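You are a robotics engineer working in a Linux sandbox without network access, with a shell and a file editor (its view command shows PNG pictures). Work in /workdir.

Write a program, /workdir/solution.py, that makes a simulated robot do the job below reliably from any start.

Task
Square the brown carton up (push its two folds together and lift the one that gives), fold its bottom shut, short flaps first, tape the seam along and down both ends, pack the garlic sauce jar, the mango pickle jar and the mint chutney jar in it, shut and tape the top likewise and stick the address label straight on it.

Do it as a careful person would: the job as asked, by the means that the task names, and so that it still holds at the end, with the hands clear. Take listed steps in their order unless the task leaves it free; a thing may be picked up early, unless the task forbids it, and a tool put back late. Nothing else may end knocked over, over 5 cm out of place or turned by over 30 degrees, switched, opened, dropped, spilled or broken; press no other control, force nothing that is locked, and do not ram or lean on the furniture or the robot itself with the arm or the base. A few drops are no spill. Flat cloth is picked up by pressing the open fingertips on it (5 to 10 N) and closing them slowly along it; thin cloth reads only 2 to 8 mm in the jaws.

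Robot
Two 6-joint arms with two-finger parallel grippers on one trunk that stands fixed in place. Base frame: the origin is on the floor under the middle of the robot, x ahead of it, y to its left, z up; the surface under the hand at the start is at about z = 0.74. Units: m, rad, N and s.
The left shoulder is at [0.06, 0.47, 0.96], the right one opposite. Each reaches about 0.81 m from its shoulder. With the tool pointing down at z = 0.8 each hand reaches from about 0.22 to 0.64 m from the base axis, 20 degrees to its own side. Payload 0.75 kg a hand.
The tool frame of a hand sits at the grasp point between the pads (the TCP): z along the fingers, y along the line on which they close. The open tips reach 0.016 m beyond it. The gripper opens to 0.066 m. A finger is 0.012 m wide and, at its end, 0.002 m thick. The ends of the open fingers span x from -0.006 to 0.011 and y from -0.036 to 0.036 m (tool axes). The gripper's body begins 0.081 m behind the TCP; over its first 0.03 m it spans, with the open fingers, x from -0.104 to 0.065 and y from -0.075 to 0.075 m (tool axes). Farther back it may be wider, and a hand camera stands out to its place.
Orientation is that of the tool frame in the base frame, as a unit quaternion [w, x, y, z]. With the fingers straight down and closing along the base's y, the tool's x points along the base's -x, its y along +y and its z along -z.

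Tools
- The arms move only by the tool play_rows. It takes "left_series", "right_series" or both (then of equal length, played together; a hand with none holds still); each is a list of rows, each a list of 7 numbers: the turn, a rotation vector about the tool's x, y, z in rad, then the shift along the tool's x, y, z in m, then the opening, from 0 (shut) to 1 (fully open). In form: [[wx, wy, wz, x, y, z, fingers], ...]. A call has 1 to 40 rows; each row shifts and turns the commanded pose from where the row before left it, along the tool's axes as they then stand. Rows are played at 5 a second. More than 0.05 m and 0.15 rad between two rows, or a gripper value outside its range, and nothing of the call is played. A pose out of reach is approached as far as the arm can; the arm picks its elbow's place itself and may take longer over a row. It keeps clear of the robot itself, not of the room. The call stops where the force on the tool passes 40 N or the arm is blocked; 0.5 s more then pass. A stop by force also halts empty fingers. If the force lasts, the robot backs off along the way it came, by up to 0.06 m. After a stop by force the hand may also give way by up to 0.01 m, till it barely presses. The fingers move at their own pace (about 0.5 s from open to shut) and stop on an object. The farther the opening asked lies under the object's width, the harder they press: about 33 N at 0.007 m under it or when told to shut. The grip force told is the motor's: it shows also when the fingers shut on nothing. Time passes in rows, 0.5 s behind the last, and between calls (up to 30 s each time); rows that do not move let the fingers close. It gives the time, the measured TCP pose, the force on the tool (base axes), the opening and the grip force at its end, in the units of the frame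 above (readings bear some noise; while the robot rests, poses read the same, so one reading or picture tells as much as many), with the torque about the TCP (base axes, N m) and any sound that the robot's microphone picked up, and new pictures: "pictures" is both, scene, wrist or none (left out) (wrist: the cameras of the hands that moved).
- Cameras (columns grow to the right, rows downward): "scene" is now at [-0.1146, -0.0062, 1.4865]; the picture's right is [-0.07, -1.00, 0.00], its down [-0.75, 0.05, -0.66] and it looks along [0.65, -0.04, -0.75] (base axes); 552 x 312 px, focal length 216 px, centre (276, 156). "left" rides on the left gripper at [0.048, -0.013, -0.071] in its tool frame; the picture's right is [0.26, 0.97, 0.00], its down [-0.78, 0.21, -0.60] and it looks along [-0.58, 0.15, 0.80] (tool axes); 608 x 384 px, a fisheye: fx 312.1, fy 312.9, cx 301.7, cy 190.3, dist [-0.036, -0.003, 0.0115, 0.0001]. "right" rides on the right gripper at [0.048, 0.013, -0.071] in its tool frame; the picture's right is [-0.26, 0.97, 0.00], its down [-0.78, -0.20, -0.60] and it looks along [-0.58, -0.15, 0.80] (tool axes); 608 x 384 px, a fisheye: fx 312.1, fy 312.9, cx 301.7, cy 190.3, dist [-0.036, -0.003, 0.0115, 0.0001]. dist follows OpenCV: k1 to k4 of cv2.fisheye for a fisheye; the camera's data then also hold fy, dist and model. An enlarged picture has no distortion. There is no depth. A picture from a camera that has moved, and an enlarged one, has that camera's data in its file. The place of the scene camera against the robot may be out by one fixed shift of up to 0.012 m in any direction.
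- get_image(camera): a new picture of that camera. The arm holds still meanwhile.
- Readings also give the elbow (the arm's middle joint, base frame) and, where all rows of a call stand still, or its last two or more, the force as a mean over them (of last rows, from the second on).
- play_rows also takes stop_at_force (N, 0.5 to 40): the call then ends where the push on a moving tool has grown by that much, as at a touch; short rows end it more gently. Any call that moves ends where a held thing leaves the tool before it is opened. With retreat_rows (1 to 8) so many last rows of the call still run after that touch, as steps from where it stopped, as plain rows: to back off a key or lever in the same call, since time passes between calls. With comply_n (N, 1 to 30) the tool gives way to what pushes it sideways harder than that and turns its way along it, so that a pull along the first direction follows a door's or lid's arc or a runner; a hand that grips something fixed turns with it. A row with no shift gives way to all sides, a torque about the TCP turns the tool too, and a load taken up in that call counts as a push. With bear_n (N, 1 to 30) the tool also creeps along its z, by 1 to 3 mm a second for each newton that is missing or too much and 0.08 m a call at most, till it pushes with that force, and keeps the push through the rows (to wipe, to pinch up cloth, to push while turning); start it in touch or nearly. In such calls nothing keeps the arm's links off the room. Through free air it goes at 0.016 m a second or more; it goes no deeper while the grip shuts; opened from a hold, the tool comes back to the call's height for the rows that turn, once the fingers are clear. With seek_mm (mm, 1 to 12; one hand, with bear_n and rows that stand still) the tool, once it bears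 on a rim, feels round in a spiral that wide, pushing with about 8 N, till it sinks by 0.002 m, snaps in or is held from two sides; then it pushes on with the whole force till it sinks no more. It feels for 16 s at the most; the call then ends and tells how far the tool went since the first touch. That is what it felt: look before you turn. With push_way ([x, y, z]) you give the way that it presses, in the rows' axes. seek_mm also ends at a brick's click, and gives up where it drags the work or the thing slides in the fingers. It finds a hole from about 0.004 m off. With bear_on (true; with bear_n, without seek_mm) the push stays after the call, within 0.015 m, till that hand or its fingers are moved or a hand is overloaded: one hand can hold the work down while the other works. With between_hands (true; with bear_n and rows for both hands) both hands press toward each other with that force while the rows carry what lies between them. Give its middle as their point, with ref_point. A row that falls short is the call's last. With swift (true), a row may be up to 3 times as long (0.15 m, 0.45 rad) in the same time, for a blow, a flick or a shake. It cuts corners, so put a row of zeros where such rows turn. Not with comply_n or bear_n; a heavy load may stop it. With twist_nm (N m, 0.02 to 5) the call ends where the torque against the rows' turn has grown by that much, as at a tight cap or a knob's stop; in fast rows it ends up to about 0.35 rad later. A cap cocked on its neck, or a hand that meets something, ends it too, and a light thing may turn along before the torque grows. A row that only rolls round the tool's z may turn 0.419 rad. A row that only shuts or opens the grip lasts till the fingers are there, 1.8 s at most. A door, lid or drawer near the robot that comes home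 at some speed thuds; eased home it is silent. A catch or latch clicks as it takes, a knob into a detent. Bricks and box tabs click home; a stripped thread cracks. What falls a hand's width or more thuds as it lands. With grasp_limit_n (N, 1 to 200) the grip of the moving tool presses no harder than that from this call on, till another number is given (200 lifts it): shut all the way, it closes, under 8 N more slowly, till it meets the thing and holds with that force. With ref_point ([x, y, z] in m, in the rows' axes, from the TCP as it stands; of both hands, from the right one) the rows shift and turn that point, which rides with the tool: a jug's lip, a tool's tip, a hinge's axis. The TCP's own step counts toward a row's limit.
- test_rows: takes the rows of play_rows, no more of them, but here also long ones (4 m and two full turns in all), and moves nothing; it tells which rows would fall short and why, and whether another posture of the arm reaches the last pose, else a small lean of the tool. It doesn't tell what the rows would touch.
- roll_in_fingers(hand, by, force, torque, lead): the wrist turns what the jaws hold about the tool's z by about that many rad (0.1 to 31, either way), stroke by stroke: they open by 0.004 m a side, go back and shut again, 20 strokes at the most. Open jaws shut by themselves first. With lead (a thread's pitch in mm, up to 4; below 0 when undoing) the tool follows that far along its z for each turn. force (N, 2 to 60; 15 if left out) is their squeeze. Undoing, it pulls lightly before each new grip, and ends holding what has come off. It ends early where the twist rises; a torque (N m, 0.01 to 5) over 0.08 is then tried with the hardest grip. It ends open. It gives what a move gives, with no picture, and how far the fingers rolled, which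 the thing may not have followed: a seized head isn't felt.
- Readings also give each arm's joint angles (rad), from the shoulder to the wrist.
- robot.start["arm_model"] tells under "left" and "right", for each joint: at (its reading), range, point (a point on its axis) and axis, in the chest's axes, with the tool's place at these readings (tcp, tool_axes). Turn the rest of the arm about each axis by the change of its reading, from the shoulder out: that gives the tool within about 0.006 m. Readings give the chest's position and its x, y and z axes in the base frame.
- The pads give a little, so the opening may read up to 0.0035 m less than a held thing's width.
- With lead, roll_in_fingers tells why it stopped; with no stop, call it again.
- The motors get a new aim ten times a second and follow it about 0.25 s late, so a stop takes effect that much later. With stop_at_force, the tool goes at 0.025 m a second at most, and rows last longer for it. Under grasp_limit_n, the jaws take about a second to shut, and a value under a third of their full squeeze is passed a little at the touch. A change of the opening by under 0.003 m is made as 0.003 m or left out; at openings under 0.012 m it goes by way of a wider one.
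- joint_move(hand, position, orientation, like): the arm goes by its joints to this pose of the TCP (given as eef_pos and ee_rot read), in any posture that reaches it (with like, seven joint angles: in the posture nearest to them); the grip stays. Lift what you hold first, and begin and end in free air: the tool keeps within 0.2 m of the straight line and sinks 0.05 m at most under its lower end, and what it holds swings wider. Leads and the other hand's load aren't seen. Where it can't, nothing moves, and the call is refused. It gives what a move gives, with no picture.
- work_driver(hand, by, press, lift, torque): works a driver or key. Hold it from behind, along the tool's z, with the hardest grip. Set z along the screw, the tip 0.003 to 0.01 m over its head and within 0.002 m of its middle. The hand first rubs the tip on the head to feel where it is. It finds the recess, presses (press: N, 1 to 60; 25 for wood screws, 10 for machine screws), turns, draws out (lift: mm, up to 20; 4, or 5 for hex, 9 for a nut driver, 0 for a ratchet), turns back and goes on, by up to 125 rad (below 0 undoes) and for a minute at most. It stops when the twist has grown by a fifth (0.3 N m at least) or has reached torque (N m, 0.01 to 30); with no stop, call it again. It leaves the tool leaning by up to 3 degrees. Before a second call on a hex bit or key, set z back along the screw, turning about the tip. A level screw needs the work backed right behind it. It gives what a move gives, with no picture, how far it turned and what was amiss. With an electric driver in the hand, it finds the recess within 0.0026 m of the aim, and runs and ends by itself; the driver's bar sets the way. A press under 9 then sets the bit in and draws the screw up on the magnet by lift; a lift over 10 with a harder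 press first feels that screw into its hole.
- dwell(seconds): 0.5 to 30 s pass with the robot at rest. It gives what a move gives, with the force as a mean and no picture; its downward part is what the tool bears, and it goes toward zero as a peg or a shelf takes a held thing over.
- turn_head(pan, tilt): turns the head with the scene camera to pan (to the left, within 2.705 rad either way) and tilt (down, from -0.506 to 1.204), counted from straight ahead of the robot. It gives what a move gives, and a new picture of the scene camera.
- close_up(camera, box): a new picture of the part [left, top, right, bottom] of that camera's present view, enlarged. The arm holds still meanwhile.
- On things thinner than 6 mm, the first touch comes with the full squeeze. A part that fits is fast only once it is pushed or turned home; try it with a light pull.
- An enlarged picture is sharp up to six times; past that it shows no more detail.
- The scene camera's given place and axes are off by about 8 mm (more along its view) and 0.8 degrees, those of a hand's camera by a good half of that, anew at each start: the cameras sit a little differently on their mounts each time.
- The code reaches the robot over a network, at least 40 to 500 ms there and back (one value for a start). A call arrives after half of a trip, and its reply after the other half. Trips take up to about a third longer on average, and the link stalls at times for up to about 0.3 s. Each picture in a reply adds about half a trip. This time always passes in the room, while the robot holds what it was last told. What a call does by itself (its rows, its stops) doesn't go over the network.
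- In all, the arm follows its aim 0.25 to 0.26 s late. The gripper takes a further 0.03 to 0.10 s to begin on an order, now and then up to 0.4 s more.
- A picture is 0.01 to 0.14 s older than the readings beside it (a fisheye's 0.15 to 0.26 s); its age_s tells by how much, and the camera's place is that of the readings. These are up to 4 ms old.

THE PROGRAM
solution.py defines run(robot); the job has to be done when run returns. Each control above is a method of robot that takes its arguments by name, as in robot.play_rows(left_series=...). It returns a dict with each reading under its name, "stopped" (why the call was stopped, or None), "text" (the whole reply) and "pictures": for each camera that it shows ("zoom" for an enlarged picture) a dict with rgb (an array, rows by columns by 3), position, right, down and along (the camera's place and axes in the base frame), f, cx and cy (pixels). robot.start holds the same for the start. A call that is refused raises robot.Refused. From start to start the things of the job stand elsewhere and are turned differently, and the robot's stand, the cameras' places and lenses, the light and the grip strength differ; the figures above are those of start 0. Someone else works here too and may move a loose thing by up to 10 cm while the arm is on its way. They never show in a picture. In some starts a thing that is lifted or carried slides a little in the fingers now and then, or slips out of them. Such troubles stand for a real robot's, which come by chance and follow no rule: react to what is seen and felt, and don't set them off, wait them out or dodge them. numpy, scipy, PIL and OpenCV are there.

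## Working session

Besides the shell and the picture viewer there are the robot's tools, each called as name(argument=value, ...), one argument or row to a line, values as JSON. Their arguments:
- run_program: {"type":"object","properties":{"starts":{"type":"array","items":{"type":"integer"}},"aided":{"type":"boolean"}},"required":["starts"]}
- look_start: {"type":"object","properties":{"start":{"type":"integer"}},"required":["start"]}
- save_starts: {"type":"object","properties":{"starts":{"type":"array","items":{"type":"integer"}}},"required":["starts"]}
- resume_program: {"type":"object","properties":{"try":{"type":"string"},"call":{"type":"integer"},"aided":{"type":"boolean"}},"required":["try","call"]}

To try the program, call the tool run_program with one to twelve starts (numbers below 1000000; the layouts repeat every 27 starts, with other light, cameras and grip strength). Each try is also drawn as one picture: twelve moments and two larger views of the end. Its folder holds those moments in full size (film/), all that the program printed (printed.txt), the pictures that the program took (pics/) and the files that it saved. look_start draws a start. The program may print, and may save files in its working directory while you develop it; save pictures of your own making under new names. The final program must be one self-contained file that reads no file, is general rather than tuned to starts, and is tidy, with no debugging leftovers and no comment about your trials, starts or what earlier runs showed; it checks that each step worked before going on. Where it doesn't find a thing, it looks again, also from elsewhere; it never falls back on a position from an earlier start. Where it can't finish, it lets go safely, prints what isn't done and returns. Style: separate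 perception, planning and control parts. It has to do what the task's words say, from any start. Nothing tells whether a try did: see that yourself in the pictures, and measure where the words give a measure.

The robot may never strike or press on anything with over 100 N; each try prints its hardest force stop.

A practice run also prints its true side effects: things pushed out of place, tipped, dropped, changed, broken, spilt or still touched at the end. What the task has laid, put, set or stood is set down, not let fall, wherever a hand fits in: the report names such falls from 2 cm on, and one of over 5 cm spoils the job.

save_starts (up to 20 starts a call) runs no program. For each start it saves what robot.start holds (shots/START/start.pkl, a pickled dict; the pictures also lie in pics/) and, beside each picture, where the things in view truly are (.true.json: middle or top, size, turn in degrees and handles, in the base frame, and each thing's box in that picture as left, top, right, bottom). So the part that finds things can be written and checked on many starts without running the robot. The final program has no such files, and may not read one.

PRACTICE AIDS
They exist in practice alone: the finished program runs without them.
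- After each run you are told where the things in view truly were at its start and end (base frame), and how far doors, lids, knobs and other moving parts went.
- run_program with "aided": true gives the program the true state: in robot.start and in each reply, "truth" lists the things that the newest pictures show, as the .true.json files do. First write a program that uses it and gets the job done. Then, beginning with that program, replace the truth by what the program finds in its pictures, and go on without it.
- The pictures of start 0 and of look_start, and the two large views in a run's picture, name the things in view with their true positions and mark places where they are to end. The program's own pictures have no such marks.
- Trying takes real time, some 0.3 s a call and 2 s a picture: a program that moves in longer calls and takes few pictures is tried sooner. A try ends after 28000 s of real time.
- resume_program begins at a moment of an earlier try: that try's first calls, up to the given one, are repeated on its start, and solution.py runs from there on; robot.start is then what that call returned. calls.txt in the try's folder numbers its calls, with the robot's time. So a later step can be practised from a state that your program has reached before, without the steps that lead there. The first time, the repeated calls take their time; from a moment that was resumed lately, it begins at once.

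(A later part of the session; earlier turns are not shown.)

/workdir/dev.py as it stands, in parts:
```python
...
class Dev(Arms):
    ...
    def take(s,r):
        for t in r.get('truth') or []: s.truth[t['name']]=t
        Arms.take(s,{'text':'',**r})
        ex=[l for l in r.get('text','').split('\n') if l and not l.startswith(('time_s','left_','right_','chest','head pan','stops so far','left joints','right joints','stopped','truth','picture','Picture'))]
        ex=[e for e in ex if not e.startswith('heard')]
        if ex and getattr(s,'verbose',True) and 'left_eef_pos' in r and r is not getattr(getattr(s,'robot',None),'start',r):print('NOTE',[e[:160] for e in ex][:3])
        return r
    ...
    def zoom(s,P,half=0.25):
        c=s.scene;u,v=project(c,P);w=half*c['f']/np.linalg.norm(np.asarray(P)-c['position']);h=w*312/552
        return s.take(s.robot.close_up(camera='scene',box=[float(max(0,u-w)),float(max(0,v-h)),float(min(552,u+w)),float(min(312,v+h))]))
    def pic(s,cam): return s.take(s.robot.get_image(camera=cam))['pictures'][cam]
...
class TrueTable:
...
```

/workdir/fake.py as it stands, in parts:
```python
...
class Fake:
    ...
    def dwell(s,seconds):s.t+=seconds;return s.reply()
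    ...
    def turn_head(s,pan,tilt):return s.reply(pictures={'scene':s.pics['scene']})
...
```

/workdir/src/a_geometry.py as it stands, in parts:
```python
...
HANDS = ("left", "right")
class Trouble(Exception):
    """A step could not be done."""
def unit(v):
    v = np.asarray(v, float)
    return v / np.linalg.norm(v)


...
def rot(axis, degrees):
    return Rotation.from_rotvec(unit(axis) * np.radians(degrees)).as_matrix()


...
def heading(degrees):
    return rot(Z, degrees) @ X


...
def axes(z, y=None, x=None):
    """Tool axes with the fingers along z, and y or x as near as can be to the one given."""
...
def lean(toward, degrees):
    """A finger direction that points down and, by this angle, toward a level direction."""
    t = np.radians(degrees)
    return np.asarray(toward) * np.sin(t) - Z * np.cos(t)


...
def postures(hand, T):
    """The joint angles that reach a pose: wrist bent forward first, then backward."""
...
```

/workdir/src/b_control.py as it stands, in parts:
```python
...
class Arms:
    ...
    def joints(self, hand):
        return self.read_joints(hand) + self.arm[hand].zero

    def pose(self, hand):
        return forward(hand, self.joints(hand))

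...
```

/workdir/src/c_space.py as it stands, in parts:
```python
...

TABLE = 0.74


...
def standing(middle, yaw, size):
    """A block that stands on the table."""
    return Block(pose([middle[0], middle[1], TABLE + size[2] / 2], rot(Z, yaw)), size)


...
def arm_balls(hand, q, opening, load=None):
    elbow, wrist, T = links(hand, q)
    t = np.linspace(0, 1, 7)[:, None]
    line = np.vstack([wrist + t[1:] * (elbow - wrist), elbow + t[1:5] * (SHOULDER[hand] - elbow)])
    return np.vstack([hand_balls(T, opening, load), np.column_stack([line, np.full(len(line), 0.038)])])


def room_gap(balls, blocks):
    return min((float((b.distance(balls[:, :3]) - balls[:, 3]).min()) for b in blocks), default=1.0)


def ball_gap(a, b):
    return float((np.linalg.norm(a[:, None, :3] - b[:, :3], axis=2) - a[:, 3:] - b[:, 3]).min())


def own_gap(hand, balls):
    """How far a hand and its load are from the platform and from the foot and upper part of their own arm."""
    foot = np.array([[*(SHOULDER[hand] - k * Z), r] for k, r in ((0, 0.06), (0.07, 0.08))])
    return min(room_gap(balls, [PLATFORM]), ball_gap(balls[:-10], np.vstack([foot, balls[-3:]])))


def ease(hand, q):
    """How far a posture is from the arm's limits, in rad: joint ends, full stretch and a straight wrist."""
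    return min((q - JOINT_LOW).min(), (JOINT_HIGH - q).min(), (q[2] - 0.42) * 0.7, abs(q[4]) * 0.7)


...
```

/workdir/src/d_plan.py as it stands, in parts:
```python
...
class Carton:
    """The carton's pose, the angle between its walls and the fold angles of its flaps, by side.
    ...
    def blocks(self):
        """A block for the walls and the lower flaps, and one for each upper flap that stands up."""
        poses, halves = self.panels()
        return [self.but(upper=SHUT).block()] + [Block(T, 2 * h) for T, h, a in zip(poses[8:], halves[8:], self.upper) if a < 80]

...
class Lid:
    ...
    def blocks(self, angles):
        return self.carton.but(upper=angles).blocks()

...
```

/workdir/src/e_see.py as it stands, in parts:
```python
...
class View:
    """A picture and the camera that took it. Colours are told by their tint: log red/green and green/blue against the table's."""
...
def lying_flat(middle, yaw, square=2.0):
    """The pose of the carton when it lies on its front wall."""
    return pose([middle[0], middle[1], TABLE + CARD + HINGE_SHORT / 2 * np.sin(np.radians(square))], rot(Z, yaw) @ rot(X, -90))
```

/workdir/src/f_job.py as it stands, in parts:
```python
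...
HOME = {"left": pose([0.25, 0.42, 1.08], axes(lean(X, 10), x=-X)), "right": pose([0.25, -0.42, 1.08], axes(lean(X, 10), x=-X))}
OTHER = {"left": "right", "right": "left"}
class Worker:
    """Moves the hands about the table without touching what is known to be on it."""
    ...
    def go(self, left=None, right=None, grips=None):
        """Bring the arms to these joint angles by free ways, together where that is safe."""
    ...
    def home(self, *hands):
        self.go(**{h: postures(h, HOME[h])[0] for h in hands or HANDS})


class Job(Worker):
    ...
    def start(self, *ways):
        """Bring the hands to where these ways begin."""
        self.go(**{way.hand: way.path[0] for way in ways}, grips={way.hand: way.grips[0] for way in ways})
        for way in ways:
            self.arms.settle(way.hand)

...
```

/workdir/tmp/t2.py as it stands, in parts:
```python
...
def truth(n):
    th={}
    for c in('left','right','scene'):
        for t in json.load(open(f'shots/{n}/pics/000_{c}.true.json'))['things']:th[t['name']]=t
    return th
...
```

View /workdir/tmp/m.png

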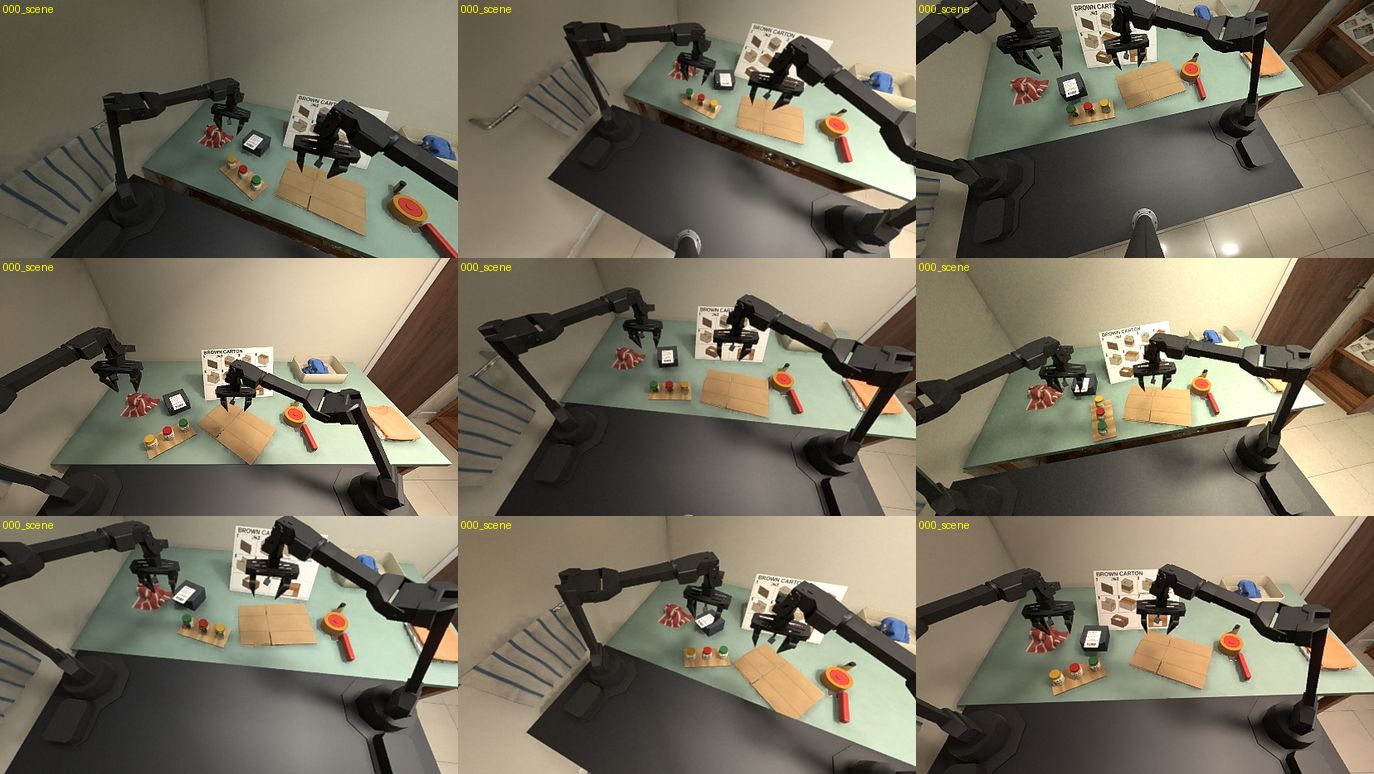

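```bash
cd /workdir && python3 - <<'E'
from dev import *
for n in (0,1,2,4,7,12,18,20):
    st=pickle.load(open(f'shots/{n}/start.pkl','rb'));c=st['pictures']['scene'];print(n,np.array(c['position']),c['f'],c['cx'],c['cy'],c['rgb'].shape,st.get('head pan, tilt'),[k for k in c if k not in('rgb','position','right','down','along','f','cx','cy')],st['left_eef_pos'],st['right_eef_pos'],st['pictures']['left']['f'])
print(st.keys())
E
cat >> src/d_plan.py <<'E'


def plan_views(hand, mount, target, blocks, other, count=8):
    """Postures, as unlike each other as can be, in which a hand's camera looks at a target; in an order that is quick to pass."""
    rng, found = np.random.default_rng(1), []
    for _ in range(5000):
        look = rot(Z, rng.uniform(0, 360)) @ lean(X, rng.uniform(0, 55))
        along = unit(look + rng.normal(size=3) * 0.1)
        camera = pose(target - look * rng.uniform(0.24, 0.36), rot(along, rng.uniform(0, 360)) @ axes(along, x=X + 0.01 * Y))
        for q in postures(hand, camera @ np.linalg.inv(mount)):
            if ease(hand, q) > 0.15:
                balls = arm_balls(hand, q, 1.0)
                if min(room_gap(balls, blocks), own_gap(hand, balls), ball_gap(balls, other)) > 0.06:
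                    found.append(q)
        if len(found) >= 150:
            break
    if len(found) < count:
        raise Trouble(f"the {hand} hand finds no room to look at the carton")
    found, picked = np.array(found), [0]
    while len(picked) < count:
        picked.append(np.linalg.norm((found[:, None] - found[picked]) * [3, 3, 2, 1, 1.5, 0.6], axis=2).min(axis=1).argmax())
    views, left = [postures(hand, HOME[hand])[0]], list(found[picked])
    while left:
        views.append(left.pop(int(np.argmin([np.abs(q - views[-1]).sum() for q in left]))))
    return views[1:]
E
python3 - <<'E'
s=open('/workdir/src/f_job.py').read()
import re
line=[l for l in s.split('\n') if l.startswith('HOME')][0]
s=s.replace(line+'\n','')
open('/workdir/src/f_job.py','w').write(s)
s=open('/workdir/src/c_space.py').read()
s=s.replace("TABLE = 0.74\n","TABLE = 0.74\n"+line+"\n")
open('/workdir/src/c_space.py','w').write(s)
E
cat > solution.py <<'E'
import sys
sys.path.insert(0,'/workdir')
from dev import *
def run(robot):
    b=Dev(robot);b.verbose=False;tab=TrueTable(b,Carton(lying_flat([0.45,-0.1],-90),square=2.0));w=Worker(b,tab)
    M={}
    for h in HANDS:
        c=robot.start['pictures'][h];M[h]=np.linalg.inv(b.pose(h))@View(c).given
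    w.home()
    b.take(robot.turn_head(pan=-0.1,tilt=0.9));b.scene=b.reading['pictures']['scene'];D=dict(scene=b.scene,q={h:b.joints(h) for h in HANDS})
    z=lambda P,half:b.zoom(np.array(P,float),half)['pictures']['zoom']
    D['over']=z([0.48,-0.08,0.76],0.85)
    c=b.truth['brown carton'];u=heading(c['yaw']);P=np.array(c['centre'])+0.07*u
    D['carton']=z(P,0.32);D['jars']=z(b.truth['preserves board']['centre'],0.2);D['label']=z(b.truth['address label']['centre'],0.16)
    D['gun']=z(b.truth['red tape gun']['centre'] if 'red tape gun' in b.truth else P-0.35*Y,0.28)
    D['leaflet']=z(b.truth['carton leaflet']['centre'] if 'carton leaflet' in b.truth else P+0.3*X+0.1*Z,0.4)
    tab.carton=Carton(lying_flat(P,c['yaw']),square=2.0);tab.jars={k:np.array(t['centre'])-0.033*Z for k,t in b.truth.items() if k.endswith(' jar')}
    data=[]
    for h in HANDS:
        for q in plan_views(h,M[h],P,tab.blocks()+[standing(P,c['yaw'],[0.36,0.25,0.05])],w.balls(OTHER[h])):
            w.go(**{h:q});b.take(robot.dwell(seconds=0.5));data.append((h,b.joints(h),b.pic(h),b.pose(h)))
        w.home(h)
    pickle.dump(dict(D,data=data,truth=b.truth),open('cal.pkl','wb'))
E
for n in 0 7 18; do python3 fake.py $n | tail -1; done
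```

```text
0 [-0.1146 -0.0062  1.4865] 215.9 276.0 156.0 (312, 552, 3) [-0.066, 0.855] ['age_s'] [0.4017, 0.3264, 1.0627] [0.3501, -0.0511, 0.997] 312.1
1 [-0.1118  0.0382  1.5026] 215.6 276.0 156.0 (312, 552, 3) [0.38, 0.691] ['age_s'] [0.4167, 0.2456, 1.0117] [0.2811, -0.0706, 1.0676] 312.1
2 [-0.134   0.0319  1.4717] 189.2 276.0 156.0 (312, 552, 3) [0.412, 1.026] ['age_s'] [0.359, 0.2149, 0.992] [0.2829, -0.0647, 1.0502] 312.1
4 [-0.1411 -0.0167  1.462 ] 190.7 276.0 156.0 (312, 552, 3) [-0.248, 1.157] ['age_s'] [0.3056, 0.1788, 1.0888] [0.3458, -0.0756, 1.0002] 312.1
7 [-0.107  -0.0007  1.4978] 202.4 276.0 156.0 (312, 552, 3) [-0.007, 0.738] ['age_s'] [0.3558, 0.3694, 1.0715] [0.3527, -0.0242, 0.9597] 312.1
12 [-0.1223  0.0099  1.4775] 193.8 276.0 156.0 (312, 552, 3) [0.117, 0.956] ['age_s'] [0.3929, 0.2373, 1.0213] [0.3392, -0.102, 1.0395] 312.1
18 [-0.1127 -0.0178  1.4912] 212.1 276.0 156.0 (312, 552, 3) [-0.187, 0.805] ['age_s'] [0.3767, 0.1826, 1.009] [0.3264, -0.1378, 1.0055] 312.1
20 [-0.1208  0.0394  1.4895] 203.6 276.0 156.0 (312, 552, 3) [0.429, 0.824] ['age_s'] [0.3655, 0.2606, 0.9865] [0.3483, -0.0643, 1.0067] 312.1
dict_keys(['stopped', 'text', 'time_s', 'left_eef_pos', 'left_ee_rot', 'left_wrist_force', 'left_torque', 'left_finger_gap', 'left_grasp_force', 'left_joint angles', 'left_elbow', 'right_eef_pos', 'right_ee_rot', 'right_wrist_force', 'right_torque', 'right_finger_gap', 'right_grasp_force', 'right_joint angles', 'right_elbow', 'chest position', 'chest axes', 'head pan, tilt', 'pictures', 'arm_model'])
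dry run ok: t=116 calls=39
dry run ok: t=116 calls=40
dry run ok: t=113 calls=40
```

run_program(
  starts=[101,102,103,104,105,106,107,108,109,110,111,112],
  aided=true,
)

```text
start 101: the program crashed; ended at 8 s after 5 calls; force stops 0; side effects: none; picture: runs/081_start101/film.png
truly, at the start (base frame, m): garlic sauce jar middle [0.422, 0.144, 0.782], turned 77.0 degrees; brown carton inside top [0.476, -0.066, 0.813], turned -127.0 degrees; mango pickle jar middle [0.44, 0.223, 0.782], turned 77.0 degrees; mint chutney jar middle [0.457, 0.301, 0.782], turned 77.0 degrees; address label middle [0.601, 0.229, 0.815], turned -62.0 degrees; preserves board middle [0.44, 0.223, 0.744], turned 77.0 degrees; brown carton back bottom flap middle [0.358, -0.153, 0.751], turned to 0.0 degrees (shut 90.0, open 0.0); brown carton right bottom flap middle [0.341, -0.184, 0.744], turned to -0.0 degrees (shut 90.0, open 0.0); brown carton front bottom flap middle [0.442, -0.041, 0.742], turned to 0.0 degrees (shut 90.0, open 0.0); brown carton back wall middle [0.428, -0.205, 0.751], turned to 178.0 degrees (shut 90.0, open 0.0); brown carton left bottom flap middle [0.466, -0.015, 0.748], turned to 0.0 degrees (shut 90.0, open 0.0); label feeder middle [0.631, 0.244, 0.777], turned -62.0 degrees; brown carton left wall middle [0.532, -0.065, 0.748], turned to 2.0 degrees (shut 90.0, open 0.0); brown carton back top flap middle [0.497, -0.256, 0.751], turned to 0.0 degrees (shut 90.0, open 0.0); brown carton front top flap middle [0.581, -0.144, 0.742], turned to 0.0 degrees (shut 90.0, open 0.0)
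truly, at the end (base frame, m): garlic sauce jar middle [0.422, 0.144, 0.782], turned 77.0 degrees; brown carton inside top [0.476, -0.066, 0.813], turned -127.0 degrees; mango pickle jar middle [0.44, 0.223, 0.782], turned 77.0 degrees; mint chutney jar middle [0.457, 0.301, 0.782], turned 77.0 degrees; address label middle [0.601, 0.229, 0.815], turned -62.0 degrees; striped tea towel middle [0.016, 0.68, 0.987], its own corners [[0.157, 0.687, 0.862], [-0.118, 0.693, 0.861], [-0.118, 0.671, 0.87], [0.156, 0.675, 0.869]], 6% lying open; red tape gun middle [0.456, -0.443, 0.769], turned -17.0 degrees; brown carton right wall middle [0.407, -0.233, 0.744], turned to 2.0 degrees (shut 90.0, open 0.0); brown carton right bottom flap middle [0.341, -0.184, 0.744], turned to -0.0 degrees (shut 90.0, open 0.0); brown carton right top flap middle [0.473, -0.282, 0.744], turned to -0.0 degrees (shut 90.0, open 0.0); brown carton back wall middle [0.428, -0.205, 0.751], turned to 178.0 degrees (shut 90.0, open 0.0); preserves board middle [0.44, 0.223, 0.744], turned 77.0 degrees; brown carton back bottom flap middle [0.358, -0.153, 0.751], turned to 0.0 degrees (shut 90.0, open 0.0); brown carton back top flap middle [0.497, -0.256, 0.751], turned to 0.0 degrees (shut 90.0, open 0.0)
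truly, parts that move: brown carton back bottom flap turns from 90 (shut) to 0 (open) degrees: 0 at the start, 0 to 0 on the way, 0 at the end; brown carton right bottom flap turns from 90 (shut) to 0 (open) degrees: -0 at the start, -0 to -0 on the way, -0 at the end; brown carton front bottom flap turns from 90 (shut) to 0 (open) degrees: 0 at the start, 0 to 0 on the way, 0 at the end; brown carton back wall turns from 90 (shut) to 0 (open) degrees: 178 at the start, 178 to 178 on the way, 178 at the end; brown carton left bottom flap turns from 90 (shut) to 0 (open) degrees: 0 at the start, 0 to 0 on the way, 0 at the end; brown carton left wall turns from 90 (shut) to 0 (open) degrees: 2 at the start, 2 to 2 on the way, 2 at the end; brown carton back top flap turns from 90 (shut) to 0 (open) degrees: 0 at the start, 0 to 0 on the way, 0 at the end; brown carton front top flap turns from 90 (shut) to 0 (open) degrees: 0 at the start, 0 to 0 on the way, 0 at the end
Traceback (most recent call last):
  File "solution.py", line 13, in run
    c=b.truth['brown carton'];u=heading(c['yaw']);P=np.array(c['centre'])+0.07*u
      ~~~~~~~^^^^^^^^^^^^^^^^
KeyError: 'brown carton'

start 102: the program ran to its end; ended at 135 s after 61 calls; force stops 0; side effects: none; picture: runs/081_start102/film.png
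truly, at the start (base frame, m): brown carton middle [0.412, -0.126, 0.742], turned -65.0 degrees; garlic sauce jar middle [0.378, 0.329, 0.782], turned -88.0 degrees; brown carton inside top [0.372, -0.144, 0.813], turned -65.0 degrees; mango pickle jar middle [0.381, 0.25, 0.782], turned -88.0 degrees; mint chutney jar middle [0.383, 0.17, 0.782], turned -88.0 degrees; address label middle [0.529, 0.181, 0.815], turned -104.0 degrees; preserves board middle [0.381, 0.25, 0.744], turned -88.0 degrees; label feeder middle [0.561, 0.173, 0.777], turned -104.0 degrees; brown carton left bottom flap middle [0.322, -0.128, 0.748], turned to 0.0 degrees (shut 90.0, open 0.0); brown carton left wall middle [0.397, -0.094, 0.748], turned to 2.0 degrees (shut 90.0, open 0.0); brown carton front bottom flap middle [0.334, -0.162, 0.742], turned to 0.0 degrees (shut 90.0, open 0.0); red napkin middle [0.578, 0.426, 0.755], its own corners [[0.609, 0.46, 0.741], [0.659, 0.41, 0.741], [0.622, 0.348, 0.741], [0.486, 0.502, 0.741]], 32% lying open; brown carton left top flap middle [0.472, -0.059, 0.748], turned to 0.0 degrees (shut 90.0, open 0.0); brown carton front top flap middle [0.49, -0.089, 0.742], turned to 0.0 degrees (shut 90.0, open 0.0); brown carton back bottom flap middle [0.393, -0.289, 0.751], turned to 0.0 degrees (shut 90.0, open 0.0); brown carton back wall middle [0.471, -0.252, 0.751], turned to 178.0 degrees (shut 90.0, open 0.0)
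truly, at the end (base frame, m): brown carton middle [0.412, -0.126, 0.742], turned -65.0 degrees; garlic sauce jar middle [0.378, 0.329, 0.782], turned -88.0 degrees; brown carton inside top [0.372, -0.144, 0.813], turned -65.0 degrees; mango pickle jar middle [0.381, 0.25, 0.782], turned -88.0 degrees; mint chutney jar middle [0.383, 0.17, 0.782], turned -88.0 degrees; address label middle [0.529, 0.181, 0.815], turned -104.0 degrees; striped tea towel middle [-0.034, 0.63, 0.987], its own corners [[0.107, 0.637, 0.862], [-0.168, 0.643, 0.861], [-0.168, 0.621, 0.87], [0.106, 0.625, 0.869]], 6% lying open; red tape gun middle [0.426, -0.475, 0.769], turned 0.0 degrees; brown carton back bottom flap middle [0.393, -0.289, 0.751], turned to 0.0 degrees (shut 90.0, open 0.0); preserves board middle [0.381, 0.25, 0.744], turned -88.0 degrees; brown carton back wall middle [0.471, -0.252, 0.751], turned to 178.0 degrees (shut 90.0, open 0.0); brown carton front bottom flap middle [0.334, -0.162, 0.742], turned to 0.0 degrees (shut 90.0, open 0.0); brown carton left bottom flap middle [0.322, -0.128, 0.748], turned to 0.0 degrees (shut 90.0, open 0.0)
truly, parts that move: brown carton left bottom flap turns from 90 (shut) to 0 (open) degrees: 0 at the start, 0 to 0 on the way, 0 at the end; brown carton left wall turns from 90 (shut) to 0 (open) degrees: 2 at the start, 2 to 2 on the way, 2 at the end; brown carton front bottom flap turns from 90 (shut) to 0 (open) degrees: 0 at the start, 0 to 0 on the way, 0 at the end; brown carton left top flap turns from 90 (shut) to 0 (open) degrees: 0 at the start, 0 to 0 on the way, 0 at the end; brown carton front top flap turns from 90 (shut) to 0 (open) degrees: 0 at the start, 0 to 0 on the way, 0 at the end; brown carton back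 bottom flap turns from 90 (shut) to 0 (open) degrees: 0 at the start, 0 to 0 on the way, 0 at the end; brown carton back wall turns from 90 (shut) to 0 (open) degrees: 178 at the start, 178 to 178 on the way, 178 at the end; brown carton back top flap turns from 90 (shut) to 0 (open) degrees: 0 at the start, 0 to 0 on the way, 0 at the end

start 103: the program ran to its end; ended at 144 s after 63 calls; force stops 0; side effects: none; picture: runs/081_start103/film.png
truly, at the start (base frame, m): brown carton middle [0.449, -0.103, 0.742], turned -82.0 degrees; garlic sauce jar middle [0.356, 0.08, 0.782], turned 76.0 degrees; brown carton inside top [0.405, -0.108, 0.813], turned -82.0 degrees; mango pickle jar middle [0.375, 0.157, 0.782], turned 76.0 degrees; mint chutney jar middle [0.394, 0.235, 0.782], turned 76.0 degrees; address label middle [0.533, 0.276, 0.815], turned -114.0 degrees; brown carton left bottom flap middle [0.363, -0.079, 0.748], turned to 0.0 degrees (shut 90.0, open 0.0); brown carton front bottom flap middle [0.364, -0.114, 0.742], turned to 0.0 degrees (shut 90.0, open 0.0); preserves board middle [0.375, 0.157, 0.744], turned 76.0 degrees; brown carton left wall middle [0.445, -0.068, 0.748], turned to 2.0 degrees (shut 90.0, open 0.0); brown carton back bottom flap middle [0.382, -0.253, 0.751], turned to 0.0 degrees (shut 90.0, open 0.0); brown carton left top flap middle [0.526, -0.057, 0.748], turned to 0.0 degrees (shut 90.0, open 0.0); brown carton back wall middle [0.468, -0.241, 0.751], turned to 178.0 degrees (shut 90.0, open 0.0); brown carton front top flap middle [0.535, -0.091, 0.742], turned to 0.0 degrees (shut 90.0, open 0.0); label feeder middle [0.563, 0.263, 0.777], turned -114.0 degrees; brown carton back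 top flap middle [0.553, -0.23, 0.751], turned to 0.0 degrees (shut 90.0, open 0.0)
truly, at the end (base frame, m): brown carton middle [0.449, -0.103, 0.742], turned -82.0 degrees; garlic sauce jar middle [0.356, 0.08, 0.782], turned 76.0 degrees; brown carton inside top [0.405, -0.108, 0.813], turned -82.0 degrees; mango pickle jar middle [0.375, 0.157, 0.782], turned 76.0 degrees; mint chutney jar middle [0.394, 0.235, 0.782], turned 76.0 degrees; address label middle [0.533, 0.276, 0.815], turned -114.0 degrees; red tape gun middle [0.431, -0.454, 0.769], turned 3.0 degrees; brown carton back bottom flap middle [0.382, -0.253, 0.751], turned to 0.0 degrees (shut 90.0, open 0.0); brown carton back wall middle [0.468, -0.241, 0.751], turned to 178.0 degrees (shut 90.0, open 0.0); preserves board middle [0.375, 0.157, 0.744], turned 76.0 degrees
truly, parts that move: brown carton left bottom flap turns from 90 (shut) to 0 (open) degrees: 0 at the start, 0 to 0 on the way, 0 at the end; brown carton front bottom flap turns from 90 (shut) to 0 (open) degrees: 0 at the start, 0 to 0 on the way, 0 at the end; brown carton left wall turns from 90 (shut) to 0 (open) degrees: 2 at the start, 2 to 2 on the way, 2 at the end; brown carton back bottom flap turns from 90 (shut) to 0 (open) degrees: 0 at the start, 0 to 0 on the way, 0 at the end; brown carton left top flap turns from 90 (shut) to 0 (open) degrees: 0 at the start, 0 to 0 on the way, 0 at the end; brown carton back wall turns from 90 (shut) to 0 (open) degrees: 178 at the start, 178 to 178 on the way, 178 at the end; brown carton front top flap turns from 90 (shut) to 0 (open) degrees: 0 at the start, 0 to 0 on the way, 0 at the end; brown carton back top flap turns from 90 (shut) to 0 (open) degrees: 0 at the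 start, 0 to 0 on the way, 0 at the end

start 104: the program ran to its end; ended at 135 s after 62 calls; force stops 0; side effects: none; picture: runs/081_start104/film.png
truly, at the start (base frame, m): brown carton middle [0.402, -0.087, 0.742], turned -63.0 degrees; garlic sauce jar middle [0.391, 0.135, 0.782], turned 107.0 degrees; brown carton inside top [0.362, -0.107, 0.813], turned -63.0 degrees; mango pickle jar middle [0.367, 0.212, 0.782], turned 107.0 degrees; mint chutney jar middle [0.344, 0.288, 0.782], turned 107.0 degrees; address label middle [0.519, 0.273, 0.815], turned -103.0 degrees; brown carton left wall middle [0.386, -0.056, 0.748], turned to 2.0 degrees (shut 90.0, open 0.0); brown carton left bottom flap middle [0.312, -0.093, 0.748], turned to 0.0 degrees (shut 90.0, open 0.0); brown carton front bottom flap middle [0.324, -0.126, 0.742], turned to 0.0 degrees (shut 90.0, open 0.0); brown carton left top flap middle [0.46, -0.019, 0.748], turned to 0.0 degrees (shut 90.0, open 0.0); brown carton front top flap middle [0.479, -0.049, 0.742], turned to 0.0 degrees (shut 90.0, open 0.0); brown carton back wall middle [0.464, -0.212, 0.751], turned to 178.0 degrees (shut 90.0, open 0.0); preserves board middle [0.367, 0.212, 0.744], turned 107.0 degrees; brown carton back bottom flap middle [0.387, -0.251, 0.751], turned to 0.0 degrees (shut 90.0, open 0.0); brown carton back top flap middle [0.541, -0.174, 0.751], turned to 0.0 degrees (shut 90.0, open 0.0); label feeder middle [0.551, 0.265, 0.777], turned -103.0 degrees
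truly, at the end (base frame, m): brown carton middle [0.402, -0.087, 0.742], turned -63.0 degrees; garlic sauce jar middle [0.391, 0.135, 0.782], turned 107.0 degrees; brown carton inside top [0.362, -0.107, 0.813], turned -63.0 degrees; mango pickle jar middle [0.367, 0.212, 0.782], turned 107.0 degrees; mint chutney jar middle [0.344, 0.288, 0.782], turned 107.0 degrees; address label middle [0.519, 0.273, 0.815], turned -103.0 degrees; red tape gun middle [0.425, -0.387, 0.769], turned -15.0 degrees; brown carton back bottom flap middle [0.387, -0.251, 0.751], turned to 0.0 degrees (shut 90.0, open 0.0); preserves board middle [0.367, 0.212, 0.744], turned 107.0 degrees; brown carton back wall middle [0.464, -0.212, 0.751], turned to 178.0 degrees (shut 90.0, open 0.0)
truly, parts that move: brown carton left wall turns from 90 (shut) to 0 (open) degrees: 2 at the start, 2 to 2 on the way, 2 at the end; brown carton left bottom flap turns from 90 (shut) to 0 (open) degrees: 0 at the start, 0 to 0 on the way, 0 at the end; brown carton front bottom flap turns from 90 (shut) to 0 (open) degrees: 0 at the start, 0 to 0 on the way, 0 at the end; brown carton left top flap turns from 90 (shut) to 0 (open) degrees: 0 at the start, 0 to 0 on the way, 0 at the end; brown carton front top flap turns from 90 (shut) to 0 (open) degrees: 0 at the start, 0 to 0 on the way, 0 at the end; brown carton back wall turns from 90 (shut) to 0 (open) degrees: 178 at the start, 178 to 178 on the way, 178 at the end; brown carton back bottom flap turns from 90 (shut) to 0 (open) degrees: 0 at the start, 0 to 0 on the way, 0 at the end; brown carton back top flap turns from 90 (shut) to 0 (open) degrees: 0 at the start, 0 to 0 on the way, 0 at the end

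start 105: the program ran to its end; ended at 126 s after 60 calls; force stops 0; side effects: none; picture: runs/081_start105/film.png
truly, at the start (base frame, m): brown carton middle [0.434, -0.082, 0.742], turned -69.0 degrees; garlic sauce jar middle [0.329, 0.315, 0.782], turned -98.0 degrees; brown carton inside top [0.392, -0.097, 0.813], turned -69.0 degrees; mango pickle jar middle [0.317, 0.236, 0.782], turned -98.0 degrees; mint chutney jar middle [0.306, 0.157, 0.782], turned -98.0 degrees; address label middle [0.534, 0.242, 0.815], turned -108.0 degrees; brown carton left bottom flap middle [0.344, -0.078, 0.748], turned to 0.0 degrees (shut 90.0, open 0.0); brown carton front bottom flap middle [0.353, -0.112, 0.742], turned to 0.0 degrees (shut 90.0, open 0.0); brown carton left wall middle [0.421, -0.049, 0.748], turned to 2.0 degrees (shut 90.0, open 0.0); brown carton left top flap middle [0.498, -0.02, 0.748], turned to 0.0 degrees (shut 90.0, open 0.0); brown carton back bottom flap middle [0.402, -0.243, 0.751], turned to 0.0 degrees (shut 90.0, open 0.0); brown carton front top flap middle [0.514, -0.051, 0.742], turned to 0.0 degrees (shut 90.0, open 0.0); brown carton back wall middle [0.483, -0.212, 0.751], turned to 178.0 degrees (shut 90.0, open 0.0); preserves board middle [0.317, 0.236, 0.744], turned -98.0 degrees; brown carton back top flap middle [0.564, -0.182, 0.751], turned to 0.0 degrees (shut 90.0, open 0.0); label feeder middle [0.565, 0.232, 0.777], turned -108.0 degrees
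truly, at the end (base frame, m): brown carton middle [0.434, -0.082, 0.742], turned -69.0 degrees; garlic sauce jar middle [0.329, 0.315, 0.782], turned -98.0 degrees; brown carton inside top [0.392, -0.097, 0.813], turned -69.0 degrees; mango pickle jar middle [0.317, 0.236, 0.782], turned -98.0 degrees; mint chutney jar middle [0.306, 0.157, 0.782], turned -98.0 degrees; address label middle [0.534, 0.242, 0.815], turned -108.0 degrees; red tape gun middle [0.43, -0.409, 0.769], turned -15.0 degrees; preserves board middle [0.317, 0.236, 0.744], turned -98.0 degrees; striped tea towel middle [-0.034, 0.68, 0.987], its own corners [[0.107, 0.687, 0.862], [-0.168, 0.693, 0.861], [-0.168, 0.671, 0.87], [0.106, 0.675, 0.869]], 6% lying open; brown carton back bottom flap middle [0.402, -0.243, 0.751], turned to 0.0 degrees (shut 90.0, open 0.0)
truly, parts that move: brown carton left bottom flap turns from 90 (shut) to 0 (open) degrees: 0 at the start, 0 to 0 on the way, 0 at the end; brown carton front bottom flap turns from 90 (shut) to 0 (open) degrees: 0 at the start, 0 to 0 on the way, 0 at the end; brown carton left wall turns from 90 (shut) to 0 (open) degrees: 2 at the start, 2 to 2 on the way, 2 at the end; brown carton left top flap turns from 90 (shut) to 0 (open) degrees: 0 at the start, 0 to 0 on the way, 0 at the end; brown carton back bottom flap turns from 90 (shut) to 0 (open) degrees: 0 at the start, 0 to 0 on the way, 0 at the end; brown carton front top flap turns from 90 (shut) to 0 (open) degrees: 0 at the start, 0 to 0 on the way, 0 at the end; brown carton back wall turns from 90 (shut) to 0 (open) degrees: 178 at the start, 178 to 178 on the way, 178 at the end; brown carton back top flap turns from 90 (shut) to 0 (open) degrees: 0 at the start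, 0 to 0 on the way, 0 at the end

start 106: the program ran to its end; ended at 136 s after 62 calls; force stops 0; side effects: none; picture: runs/081_start106/film.png
truly, at the start (base frame, m): brown carton middle [0.438, -0.071, 0.742], turned -93.0 degrees; garlic sauce jar middle [0.345, 0.298, 0.782], turned -52.0 degrees; brown carton inside top [0.394, -0.069, 0.813], turned -93.0 degrees; mango pickle jar middle [0.394, 0.235, 0.782], turned -52.0 degrees; mint chutney jar middle [0.443, 0.172, 0.782], turned -52.0 degrees; address label middle [0.594, 0.259, 0.815], turned -104.0 degrees; brown carton left bottom flap middle [0.357, -0.032, 0.748], turned to 0.0 degrees (shut 90.0, open 0.0); brown carton front bottom flap middle [0.352, -0.067, 0.742], turned to 0.0 degrees (shut 90.0, open 0.0); brown carton left wall middle [0.44, -0.036, 0.748], turned to 2.0 degrees (shut 90.0, open 0.0); brown carton back bottom flap middle [0.345, -0.207, 0.751], turned to 0.0 degrees (shut 90.0, open 0.0); brown carton left top flap middle [0.522, -0.04, 0.748], turned to 0.0 degrees (shut 90.0, open 0.0); brown carton back wall middle [0.431, -0.211, 0.751], turned to 178.0 degrees (shut 90.0, open 0.0); preserves board middle [0.394, 0.235, 0.744], turned -52.0 degrees; brown carton front top flap middle [0.524, -0.075, 0.742], turned to 0.0 degrees (shut 90.0, open 0.0); brown carton back top flap middle [0.518, -0.215, 0.751], turned to 0.0 degrees (shut 90.0, open 0.0); label feeder middle [0.626, 0.251, 0.777], turned -104.0 degrees
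truly, at the end (base frame, m): brown carton middle [0.438, -0.071, 0.742], turned -93.0 degrees; garlic sauce jar middle [0.345, 0.298, 0.782], turned -52.0 degrees; brown carton inside top [0.394, -0.069, 0.813], turned -93.0 degrees; mango pickle jar middle [0.394, 0.235, 0.782], turned -52.0 degrees; mint chutney jar middle [0.443, 0.172, 0.782], turned -52.0 degrees; address label middle [0.594, 0.259, 0.815], turned -104.0 degrees; striped tea towel middle [0.016, 0.68, 0.987], its own corners [[0.157, 0.687, 0.862], [-0.118, 0.693, 0.861], [-0.118, 0.671, 0.87], [0.156, 0.675, 0.869]], 6% lying open; red tape gun middle [0.463, -0.442, 0.769], turned 4.0 degrees; brown carton back bottom flap middle [0.345, -0.207, 0.751], turned to 0.0 degrees (shut 90.0, open 0.0); preserves board middle [0.394, 0.235, 0.744], turned -52.0 degrees; brown carton back wall middle [0.431, -0.211, 0.751], turned to 178.0 degrees (shut 90.0, open 0.0)
truly, parts that move: brown carton left bottom flap turns from 90 (shut) to 0 (open) degrees: 0 at the start, 0 to 0 on the way, 0 at the end; brown carton front bottom flap turns from 90 (shut) to 0 (open) degrees: 0 at the start, 0 to 0 on the way, 0 at the end; brown carton left wall turns from 90 (shut) to 0 (open) degrees: 2 at the start, 2 to 2 on the way, 2 at the end; brown carton back bottom flap turns from 90 (shut) to 0 (open) degrees: 0 at the start, 0 to 0 on the way, 0 at the end; brown carton left top flap turns from 90 (shut) to 0 (open) degrees: 0 at the start, 0 to 0 on the way, 0 at the end; brown carton back wall turns from 90 (shut) to 0 (open) degrees: 178 at the start, 178 to 178 on the way, 178 at the end; brown carton front top flap turns from 90 (shut) to 0 (open) degrees: 0 at the start, 0 to 0 on the way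, 0 at the end; brown carton back top flap turns from 90 (shut) to 0 (open) degrees: 0 at the start, 0 to 0 on the way, 0 at the end

start 107: the program ran to its end; ended at 134 s after 62 calls; force stops 0; side effects: none; picture: runs/081_start107/film.png
truly, at the start (base frame, m): brown carton middle [0.416, -0.14, 0.742], turned -125.0 degrees; garlic sauce jar middle [0.322, 0.213, 0.782], turned -64.0 degrees; brown carton inside top [0.379, -0.115, 0.813], turned -125.0 degrees; mango pickle jar middle [0.357, 0.141, 0.782], turned -64.0 degrees; mint chutney jar middle [0.392, 0.069, 0.782], turned -64.0 degrees; address label middle [0.538, 0.215, 0.815], turned -124.0 degrees; brown carton front bottom flap middle [0.345, -0.091, 0.742], turned to 0.0 degrees (shut 90.0, open 0.0); brown carton back bottom flap middle [0.265, -0.206, 0.751], turned to 0.0 degrees (shut 90.0, open 0.0); preserves board middle [0.357, 0.141, 0.744], turned -64.0 degrees; brown carton left bottom flap middle [0.368, -0.065, 0.748], turned to 0.0 degrees (shut 90.0, open 0.0); brown carton left wall middle [0.436, -0.112, 0.748], turned to 2.0 degrees (shut 90.0, open 0.0); brown carton back wall middle [0.336, -0.255, 0.751], turned to 178.0 degrees (shut 90.0, open 0.0); label feeder middle [0.566, 0.196, 0.777], turned -124.0 degrees; brown carton left top flap middle [0.504, -0.159, 0.748], turned to 0.0 degrees (shut 90.0, open 0.0); brown carton front top flap middle [0.487, -0.19, 0.742], turned to 0.0 degrees (shut 90.0, open 0.0); brown carton back top flap middle [0.407, -0.305, 0.751], turned to 0.0 degrees (shut 90.0, open 0.0)
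truly, at the end (base frame, m): garlic sauce jar middle [0.322, 0.213, 0.782], turned -64.0 degrees; brown carton inside top [0.379, -0.115, 0.813], turned -125.0 degrees; mango pickle jar middle [0.357, 0.141, 0.782], turned -64.0 degrees; mint chutney jar middle [0.392, 0.069, 0.782], turned -64.0 degrees; address label middle [0.538, 0.215, 0.815], turned -124.0 degrees; striped tea towel middle [-0.034, 0.63, 0.987], its own corners [[0.107, 0.637, 0.862], [-0.168, 0.643, 0.861], [-0.168, 0.621, 0.87], [0.106, 0.625, 0.869]], 6% lying open; brown carton right wall middle [0.316, -0.284, 0.744], turned to 2.0 degrees (shut 90.0, open 0.0); red tape gun middle [0.423, -0.451, 0.769], turned -3.0 degrees; brown carton right top flap middle [0.384, -0.331, 0.744], turned to -0.0 degrees (shut 90.0, open 0.0); brown carton back wall middle [0.336, -0.255, 0.751], turned to 178.0 degrees (shut 90.0, open 0.0); brown carton right bottom flap middle [0.248, -0.237, 0.744], turned to -0.0 degrees (shut 90.0, open 0.0); brown carton back top flap middle [0.407, -0.305, 0.751], turned to 0.0 degrees (shut 90.0, open 0.0); brown carton back bottom flap middle [0.265, -0.206, 0.751], turned to 0.0 degrees (shut 90.0, open 0.0)
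truly, parts that move: brown carton front bottom flap turns from 90 (shut) to 0 (open) degrees: 0 at the start, 0 to 0 on the way, 0 at the end; brown carton back bottom flap turns from 90 (shut) to 0 (open) degrees: 0 at the start, 0 to 0 on the way, 0 at the end; brown carton left bottom flap turns from 90 (shut) to 0 (open) degrees: 0 at the start, 0 to 0 on the way, 0 at the end; brown carton left wall turns from 90 (shut) to 0 (open) degrees: 2 at the start, 2 to 2 on the way, 2 at the end; brown carton back wall turns from 90 (shut) to 0 (open) degrees: 178 at the start, 178 to 178 on the way, 178 at the end; brown carton left top flap turns from 90 (shut) to 0 (open) degrees: 0 at the start, 0 to 0 on the way, 0 at the end; brown carton front top flap turns from 90 (shut) to 0 (open) degrees: 0 at the start, 0 to 0 on the way, 0 at the end; brown carton back top flap turns from 90 (shut) to 0 (open) degrees: 0 at the start, 0 to 0 on the way, 0 at the end

start 108: the program ran to its end; ended at 143 s after 61 calls; force stops 0; side effects: none; picture: runs/081_start108/film.png
truly, at the start (base frame, m): brown carton middle [0.442, -0.068, 0.742], turned -69.0 degrees; garlic sauce jar middle [0.42, 0.348, 0.782], turned -90.0 degrees; brown carton inside top [0.401, -0.085, 0.813], turned -69.0 degrees; mango pickle jar middle [0.42, 0.268, 0.782], turned -90.0 degrees; mint chutney jar middle [0.42, 0.188, 0.782], turned -90.0 degrees; address label middle [0.56, 0.224, 0.815], turned -101.0 degrees; brown carton left bottom flap middle [0.353, -0.066, 0.748], turned to 0.0 degrees (shut 90.0, open 0.0); brown carton left wall middle [0.429, -0.036, 0.748], turned to 2.0 degrees (shut 90.0, open 0.0); brown carton front bottom flap middle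 [0.362, -0.1, 0.742], turned to 0.0 degrees (shut 90.0, open 0.0); brown carton left top flap middle [0.506, -0.006, 0.748], turned to 0.0 degrees (shut 90.0, open 0.0); brown carton front top flap middle [0.523, -0.037, 0.742], turned to 0.0 degrees (shut 90.0, open 0.0); brown carton back bottom flap middle [0.413, -0.23, 0.751], turned to 0.0 degrees (shut 90.0, open 0.0); brown carton back wall middle [0.493, -0.199, 0.751], turned to 178.0 degrees (shut 90.0, open 0.0); brown carton back top flap middle [0.574, -0.167, 0.751], turned to 0.0 degrees (shut 90.0, open 0.0); preserves board middle [0.42, 0.268, 0.744], turned -90.0 degrees; label feeder middle [0.592, 0.217, 0.777], turned -101.0 degrees
truly, at the end (base frame, m): brown carton middle [0.442, -0.068, 0.742], turned -69.0 degrees; garlic sauce jar middle [0.42, 0.348, 0.782], turned -90.0 degrees; brown carton inside top [0.401, -0.085, 0.813], turned -69.0 degrees; mango pickle jar middle [0.42, 0.268, 0.782], turned -90.0 degrees; mint chutney jar middle [0.42, 0.188, 0.782], turned -90.0 degrees; address label middle [0.56, 0.224, 0.815], turned -101.0 degrees; striped tea towel middle [0.016, 0.63, 0.987], its own corners [[0.157, 0.637, 0.862], [-0.118, 0.643, 0.861], [-0.118, 0.621, 0.87], [0.156, 0.625, 0.869]], 6% lying open; preserves board middle [0.42, 0.268, 0.744], turned -90.0 degrees; red tape gun middle [0.477, -0.486, 0.769], turned 16.0 degrees; brown carton back bottom flap middle [0.413, -0.23, 0.751], turned to 0.0 degrees (shut 90.0, open 0.0)
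truly, parts that move: brown carton left bottom flap turns from 90 (shut) to 0 (open) degrees: 0 at the start, 0 to 0 on the way, 0 at the end; brown carton left wall turns from 90 (shut) to 0 (open) degrees: 2 at the start, 2 to 2 on the way, 2 at the end; brown carton front bottom flap turns from 90 (shut) to 0 (open) degrees: 0 at the start, 0 to 0 on the way, 0 at the end; brown carton left top flap turns from 90 (shut) to 0 (open) degrees: 0 at the start, 0 to 0 on the way, 0 at the end; brown carton front top flap turns from 90 (shut) to 0 (open) degrees: 0 at the start, 0 to 0 on the way, 0 at the end; brown carton back bottom flap turns from 90 (shut) to 0 (open) degrees: 0 at the start, 0 to 0 on the way, 0 at the end; brown carton back wall turns from 90 (shut) to 0 (open) degrees: 178 at the start, 178 to 178 on the way, 178 at the end; brown carton back top flap turns from 90 (shut) to 0 (open) degrees: 0 at the start, 0 to 0 on the way, 0 at the end

start 109: the program ran to its end; ended at 133 s after 62 calls; force stops 0; side effects: none; picture: runs/081_start109/film.png
truly, at the start (base frame, m): brown carton middle [0.475, -0.11, 0.742], turned -97.0 degrees; garlic sauce jar middle [0.437, 0.245, 0.782], turned -115.0 degrees; brown carton inside top [0.431, -0.105, 0.813], turned -97.0 degrees; mango pickle jar middle [0.403, 0.172, 0.782], turned -115.0 degrees; mint chutney jar middle [0.369, 0.1, 0.782], turned -115.0 degrees; address label middle [0.591, 0.178, 0.815], turned -105.0 degrees; preserves board middle [0.403, 0.172, 0.744], turned -115.0 degrees; brown carton left bottom flap middle [0.397, -0.065, 0.748], turned to 0.0 degrees (shut 90.0, open 0.0); brown carton front bottom flap middle [0.389, -0.1, 0.742],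 turned to 0.0 degrees (shut 90.0, open 0.0); brown carton back bottom flap middle [0.372, -0.238, 0.751], turned to 0.0 degrees (shut 90.0, open 0.0); brown carton left wall middle [0.479, -0.075, 0.748], turned to 2.0 degrees (shut 90.0, open 0.0); brown carton back wall middle [0.458, -0.249, 0.751], turned to 178.0 degrees (shut 90.0, open 0.0); label feeder middle [0.623, 0.169, 0.777], turned -105.0 degrees; brown carton left top flap middle [0.561, -0.085, 0.748], turned to 0.0 degrees (shut 90.0, open 0.0); brown carton front top flap middle [0.561, -0.121, 0.742], turned to 0.0 degrees (shut 90.0, open 0.0)
truly, at the end (base frame, m): brown carton middle [0.475, -0.11, 0.742], turned -97.0 degrees; garlic sauce jar middle [0.437, 0.245, 0.782], turned -115.0 degrees; brown carton inside top [0.431, -0.105, 0.813], turned -97.0 degrees; mango pickle jar middle [0.403, 0.172, 0.782], turned -115.0 degrees; mint chutney jar middle [0.369, 0.1, 0.782], turned -115.0 degrees; address label middle [0.591, 0.178, 0.815], turned -105.0 degrees; striped tea towel middle [0.016, 0.63, 0.987], its own corners [[0.157, 0.637, 0.862], [-0.118, 0.643, 0.861], [-0.118, 0.621, 0.87], [0.156, 0.625, 0.869]], 6% lying open; red tape gun middle [0.459, -0.518, 0.769], turned 26.0 degrees; brown carton back bottom flap middle [0.372, -0.238, 0.751], turned to 0.0 degrees (shut 90.0, open 0.0); brown carton back wall middle [0.458, -0.249, 0.751], turned to 178.0 degrees (shut 90.0, open 0.0); preserves board middle [0.403, 0.172, 0.744], turned -115.0 degrees
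truly, parts that move: brown carton left bottom flap turns from 90 (shut) to 0 (open) degrees: 0 at the start, 0 to 0 on the way, 0 at the end; brown carton front bottom flap turns from 90 (shut) to 0 (open) degrees: 0 at the start, 0 to 0 on the way, 0 at the end; brown carton back bottom flap turns from 90 (shut) to 0 (open) degrees: 0 at the start, 0 to 0 on the way, 0 at the end; brown carton left wall turns from 90 (shut) to 0 (open) degrees: 2 at the start, 2 to 2 on the way, 2 at the end; brown carton back wall turns from 90 (shut) to 0 (open) degrees: 178 at the start, 178 to 178 on the way, 178 at the end; brown carton left top flap turns from 90 (shut) to 0 (open) degrees: 0 at the start, 0 to 0 on the way, 0 at the end; brown carton front top flap turns from 90 (shut) to 0 (open) degrees: 0 at the start, 0 to 0 on the way, 0 at the end; brown carton right bottom flap turns from 90 (shut) to 0 (open) degrees: -0 at the start, -0 to -0 on the way, -0 at the end

start 110: the program crashed; ended at 7 s after 5 calls; force stops 0; side effects: none; picture: runs/081_start110/film.png
truly, at the start (base frame, m): garlic sauce jar middle [0.422, 0.124, 0.782], turned 80.0 degrees; brown carton inside top [0.453, -0.123, 0.813], turned -84.0 degrees; mango pickle jar middle [0.435, 0.202, 0.782], turned 80.0 degrees; mint chutney jar middle [0.449, 0.281, 0.782], turned 80.0 degrees; address label middle [0.618, 0.12, 0.815], turned -68.0 degrees; brown carton left bottom flap middle [0.412, -0.092, 0.748], turned to 0.0 degrees (shut 90.0, open 0.0); brown carton front bottom flap middle [0.412, -0.127, 0.742], turned to 0.0 degrees (shut 90.0, open 0.0); preserves board middle [0.435, 0.202, 0.744], turned 80.0 degrees; brown carton back bottom flap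 middle [0.426, -0.266, 0.751], turned to 0.0 degrees (shut 90.0, open 0.0); brown carton left wall middle [0.494, -0.083, 0.748], turned to 2.0 degrees (shut 90.0, open 0.0); brown carton back wall middle [0.512, -0.257, 0.751], turned to 178.0 degrees (shut 90.0, open 0.0); brown carton left top flap middle [0.576, -0.075, 0.748], turned to 0.0 degrees (shut 90.0, open 0.0); brown carton front top flap middle [0.584, -0.11, 0.742], turned to 0.0 degrees (shut 90.0, open 0.0)
truly, at the end (base frame, m): garlic sauce jar middle [0.422, 0.124, 0.782], turned 80.0 degrees; brown carton inside top [0.453, -0.123, 0.813], turned -84.0 degrees; mango pickle jar middle [0.435, 0.202, 0.782], turned 80.0 degrees; mint chutney jar middle [0.449, 0.281, 0.782], turned 80.0 degrees; address label middle [0.618, 0.12, 0.815], turned -68.0 degrees; striped tea towel middle [0.066, 0.63, 0.987], its own corners [[0.207, 0.637, 0.862], [-0.068, 0.643, 0.861], [-0.068, 0.621, 0.87], [0.206, 0.625, 0.869]], 6% lying open; brown carton back bottom flap middle [0.426, -0.266, 0.751], turned to 0.0 degrees (shut 90.0, open 0.0); red tape gun middle [0.524, -0.509, 0.769], turned 11.0 degrees; preserves board middle [0.435, 0.202, 0.744], turned 80.0 degrees; brown carton back wall middle [0.512, -0.257, 0.751], turned to 178.0 degrees (shut 90.0, open 0.0)
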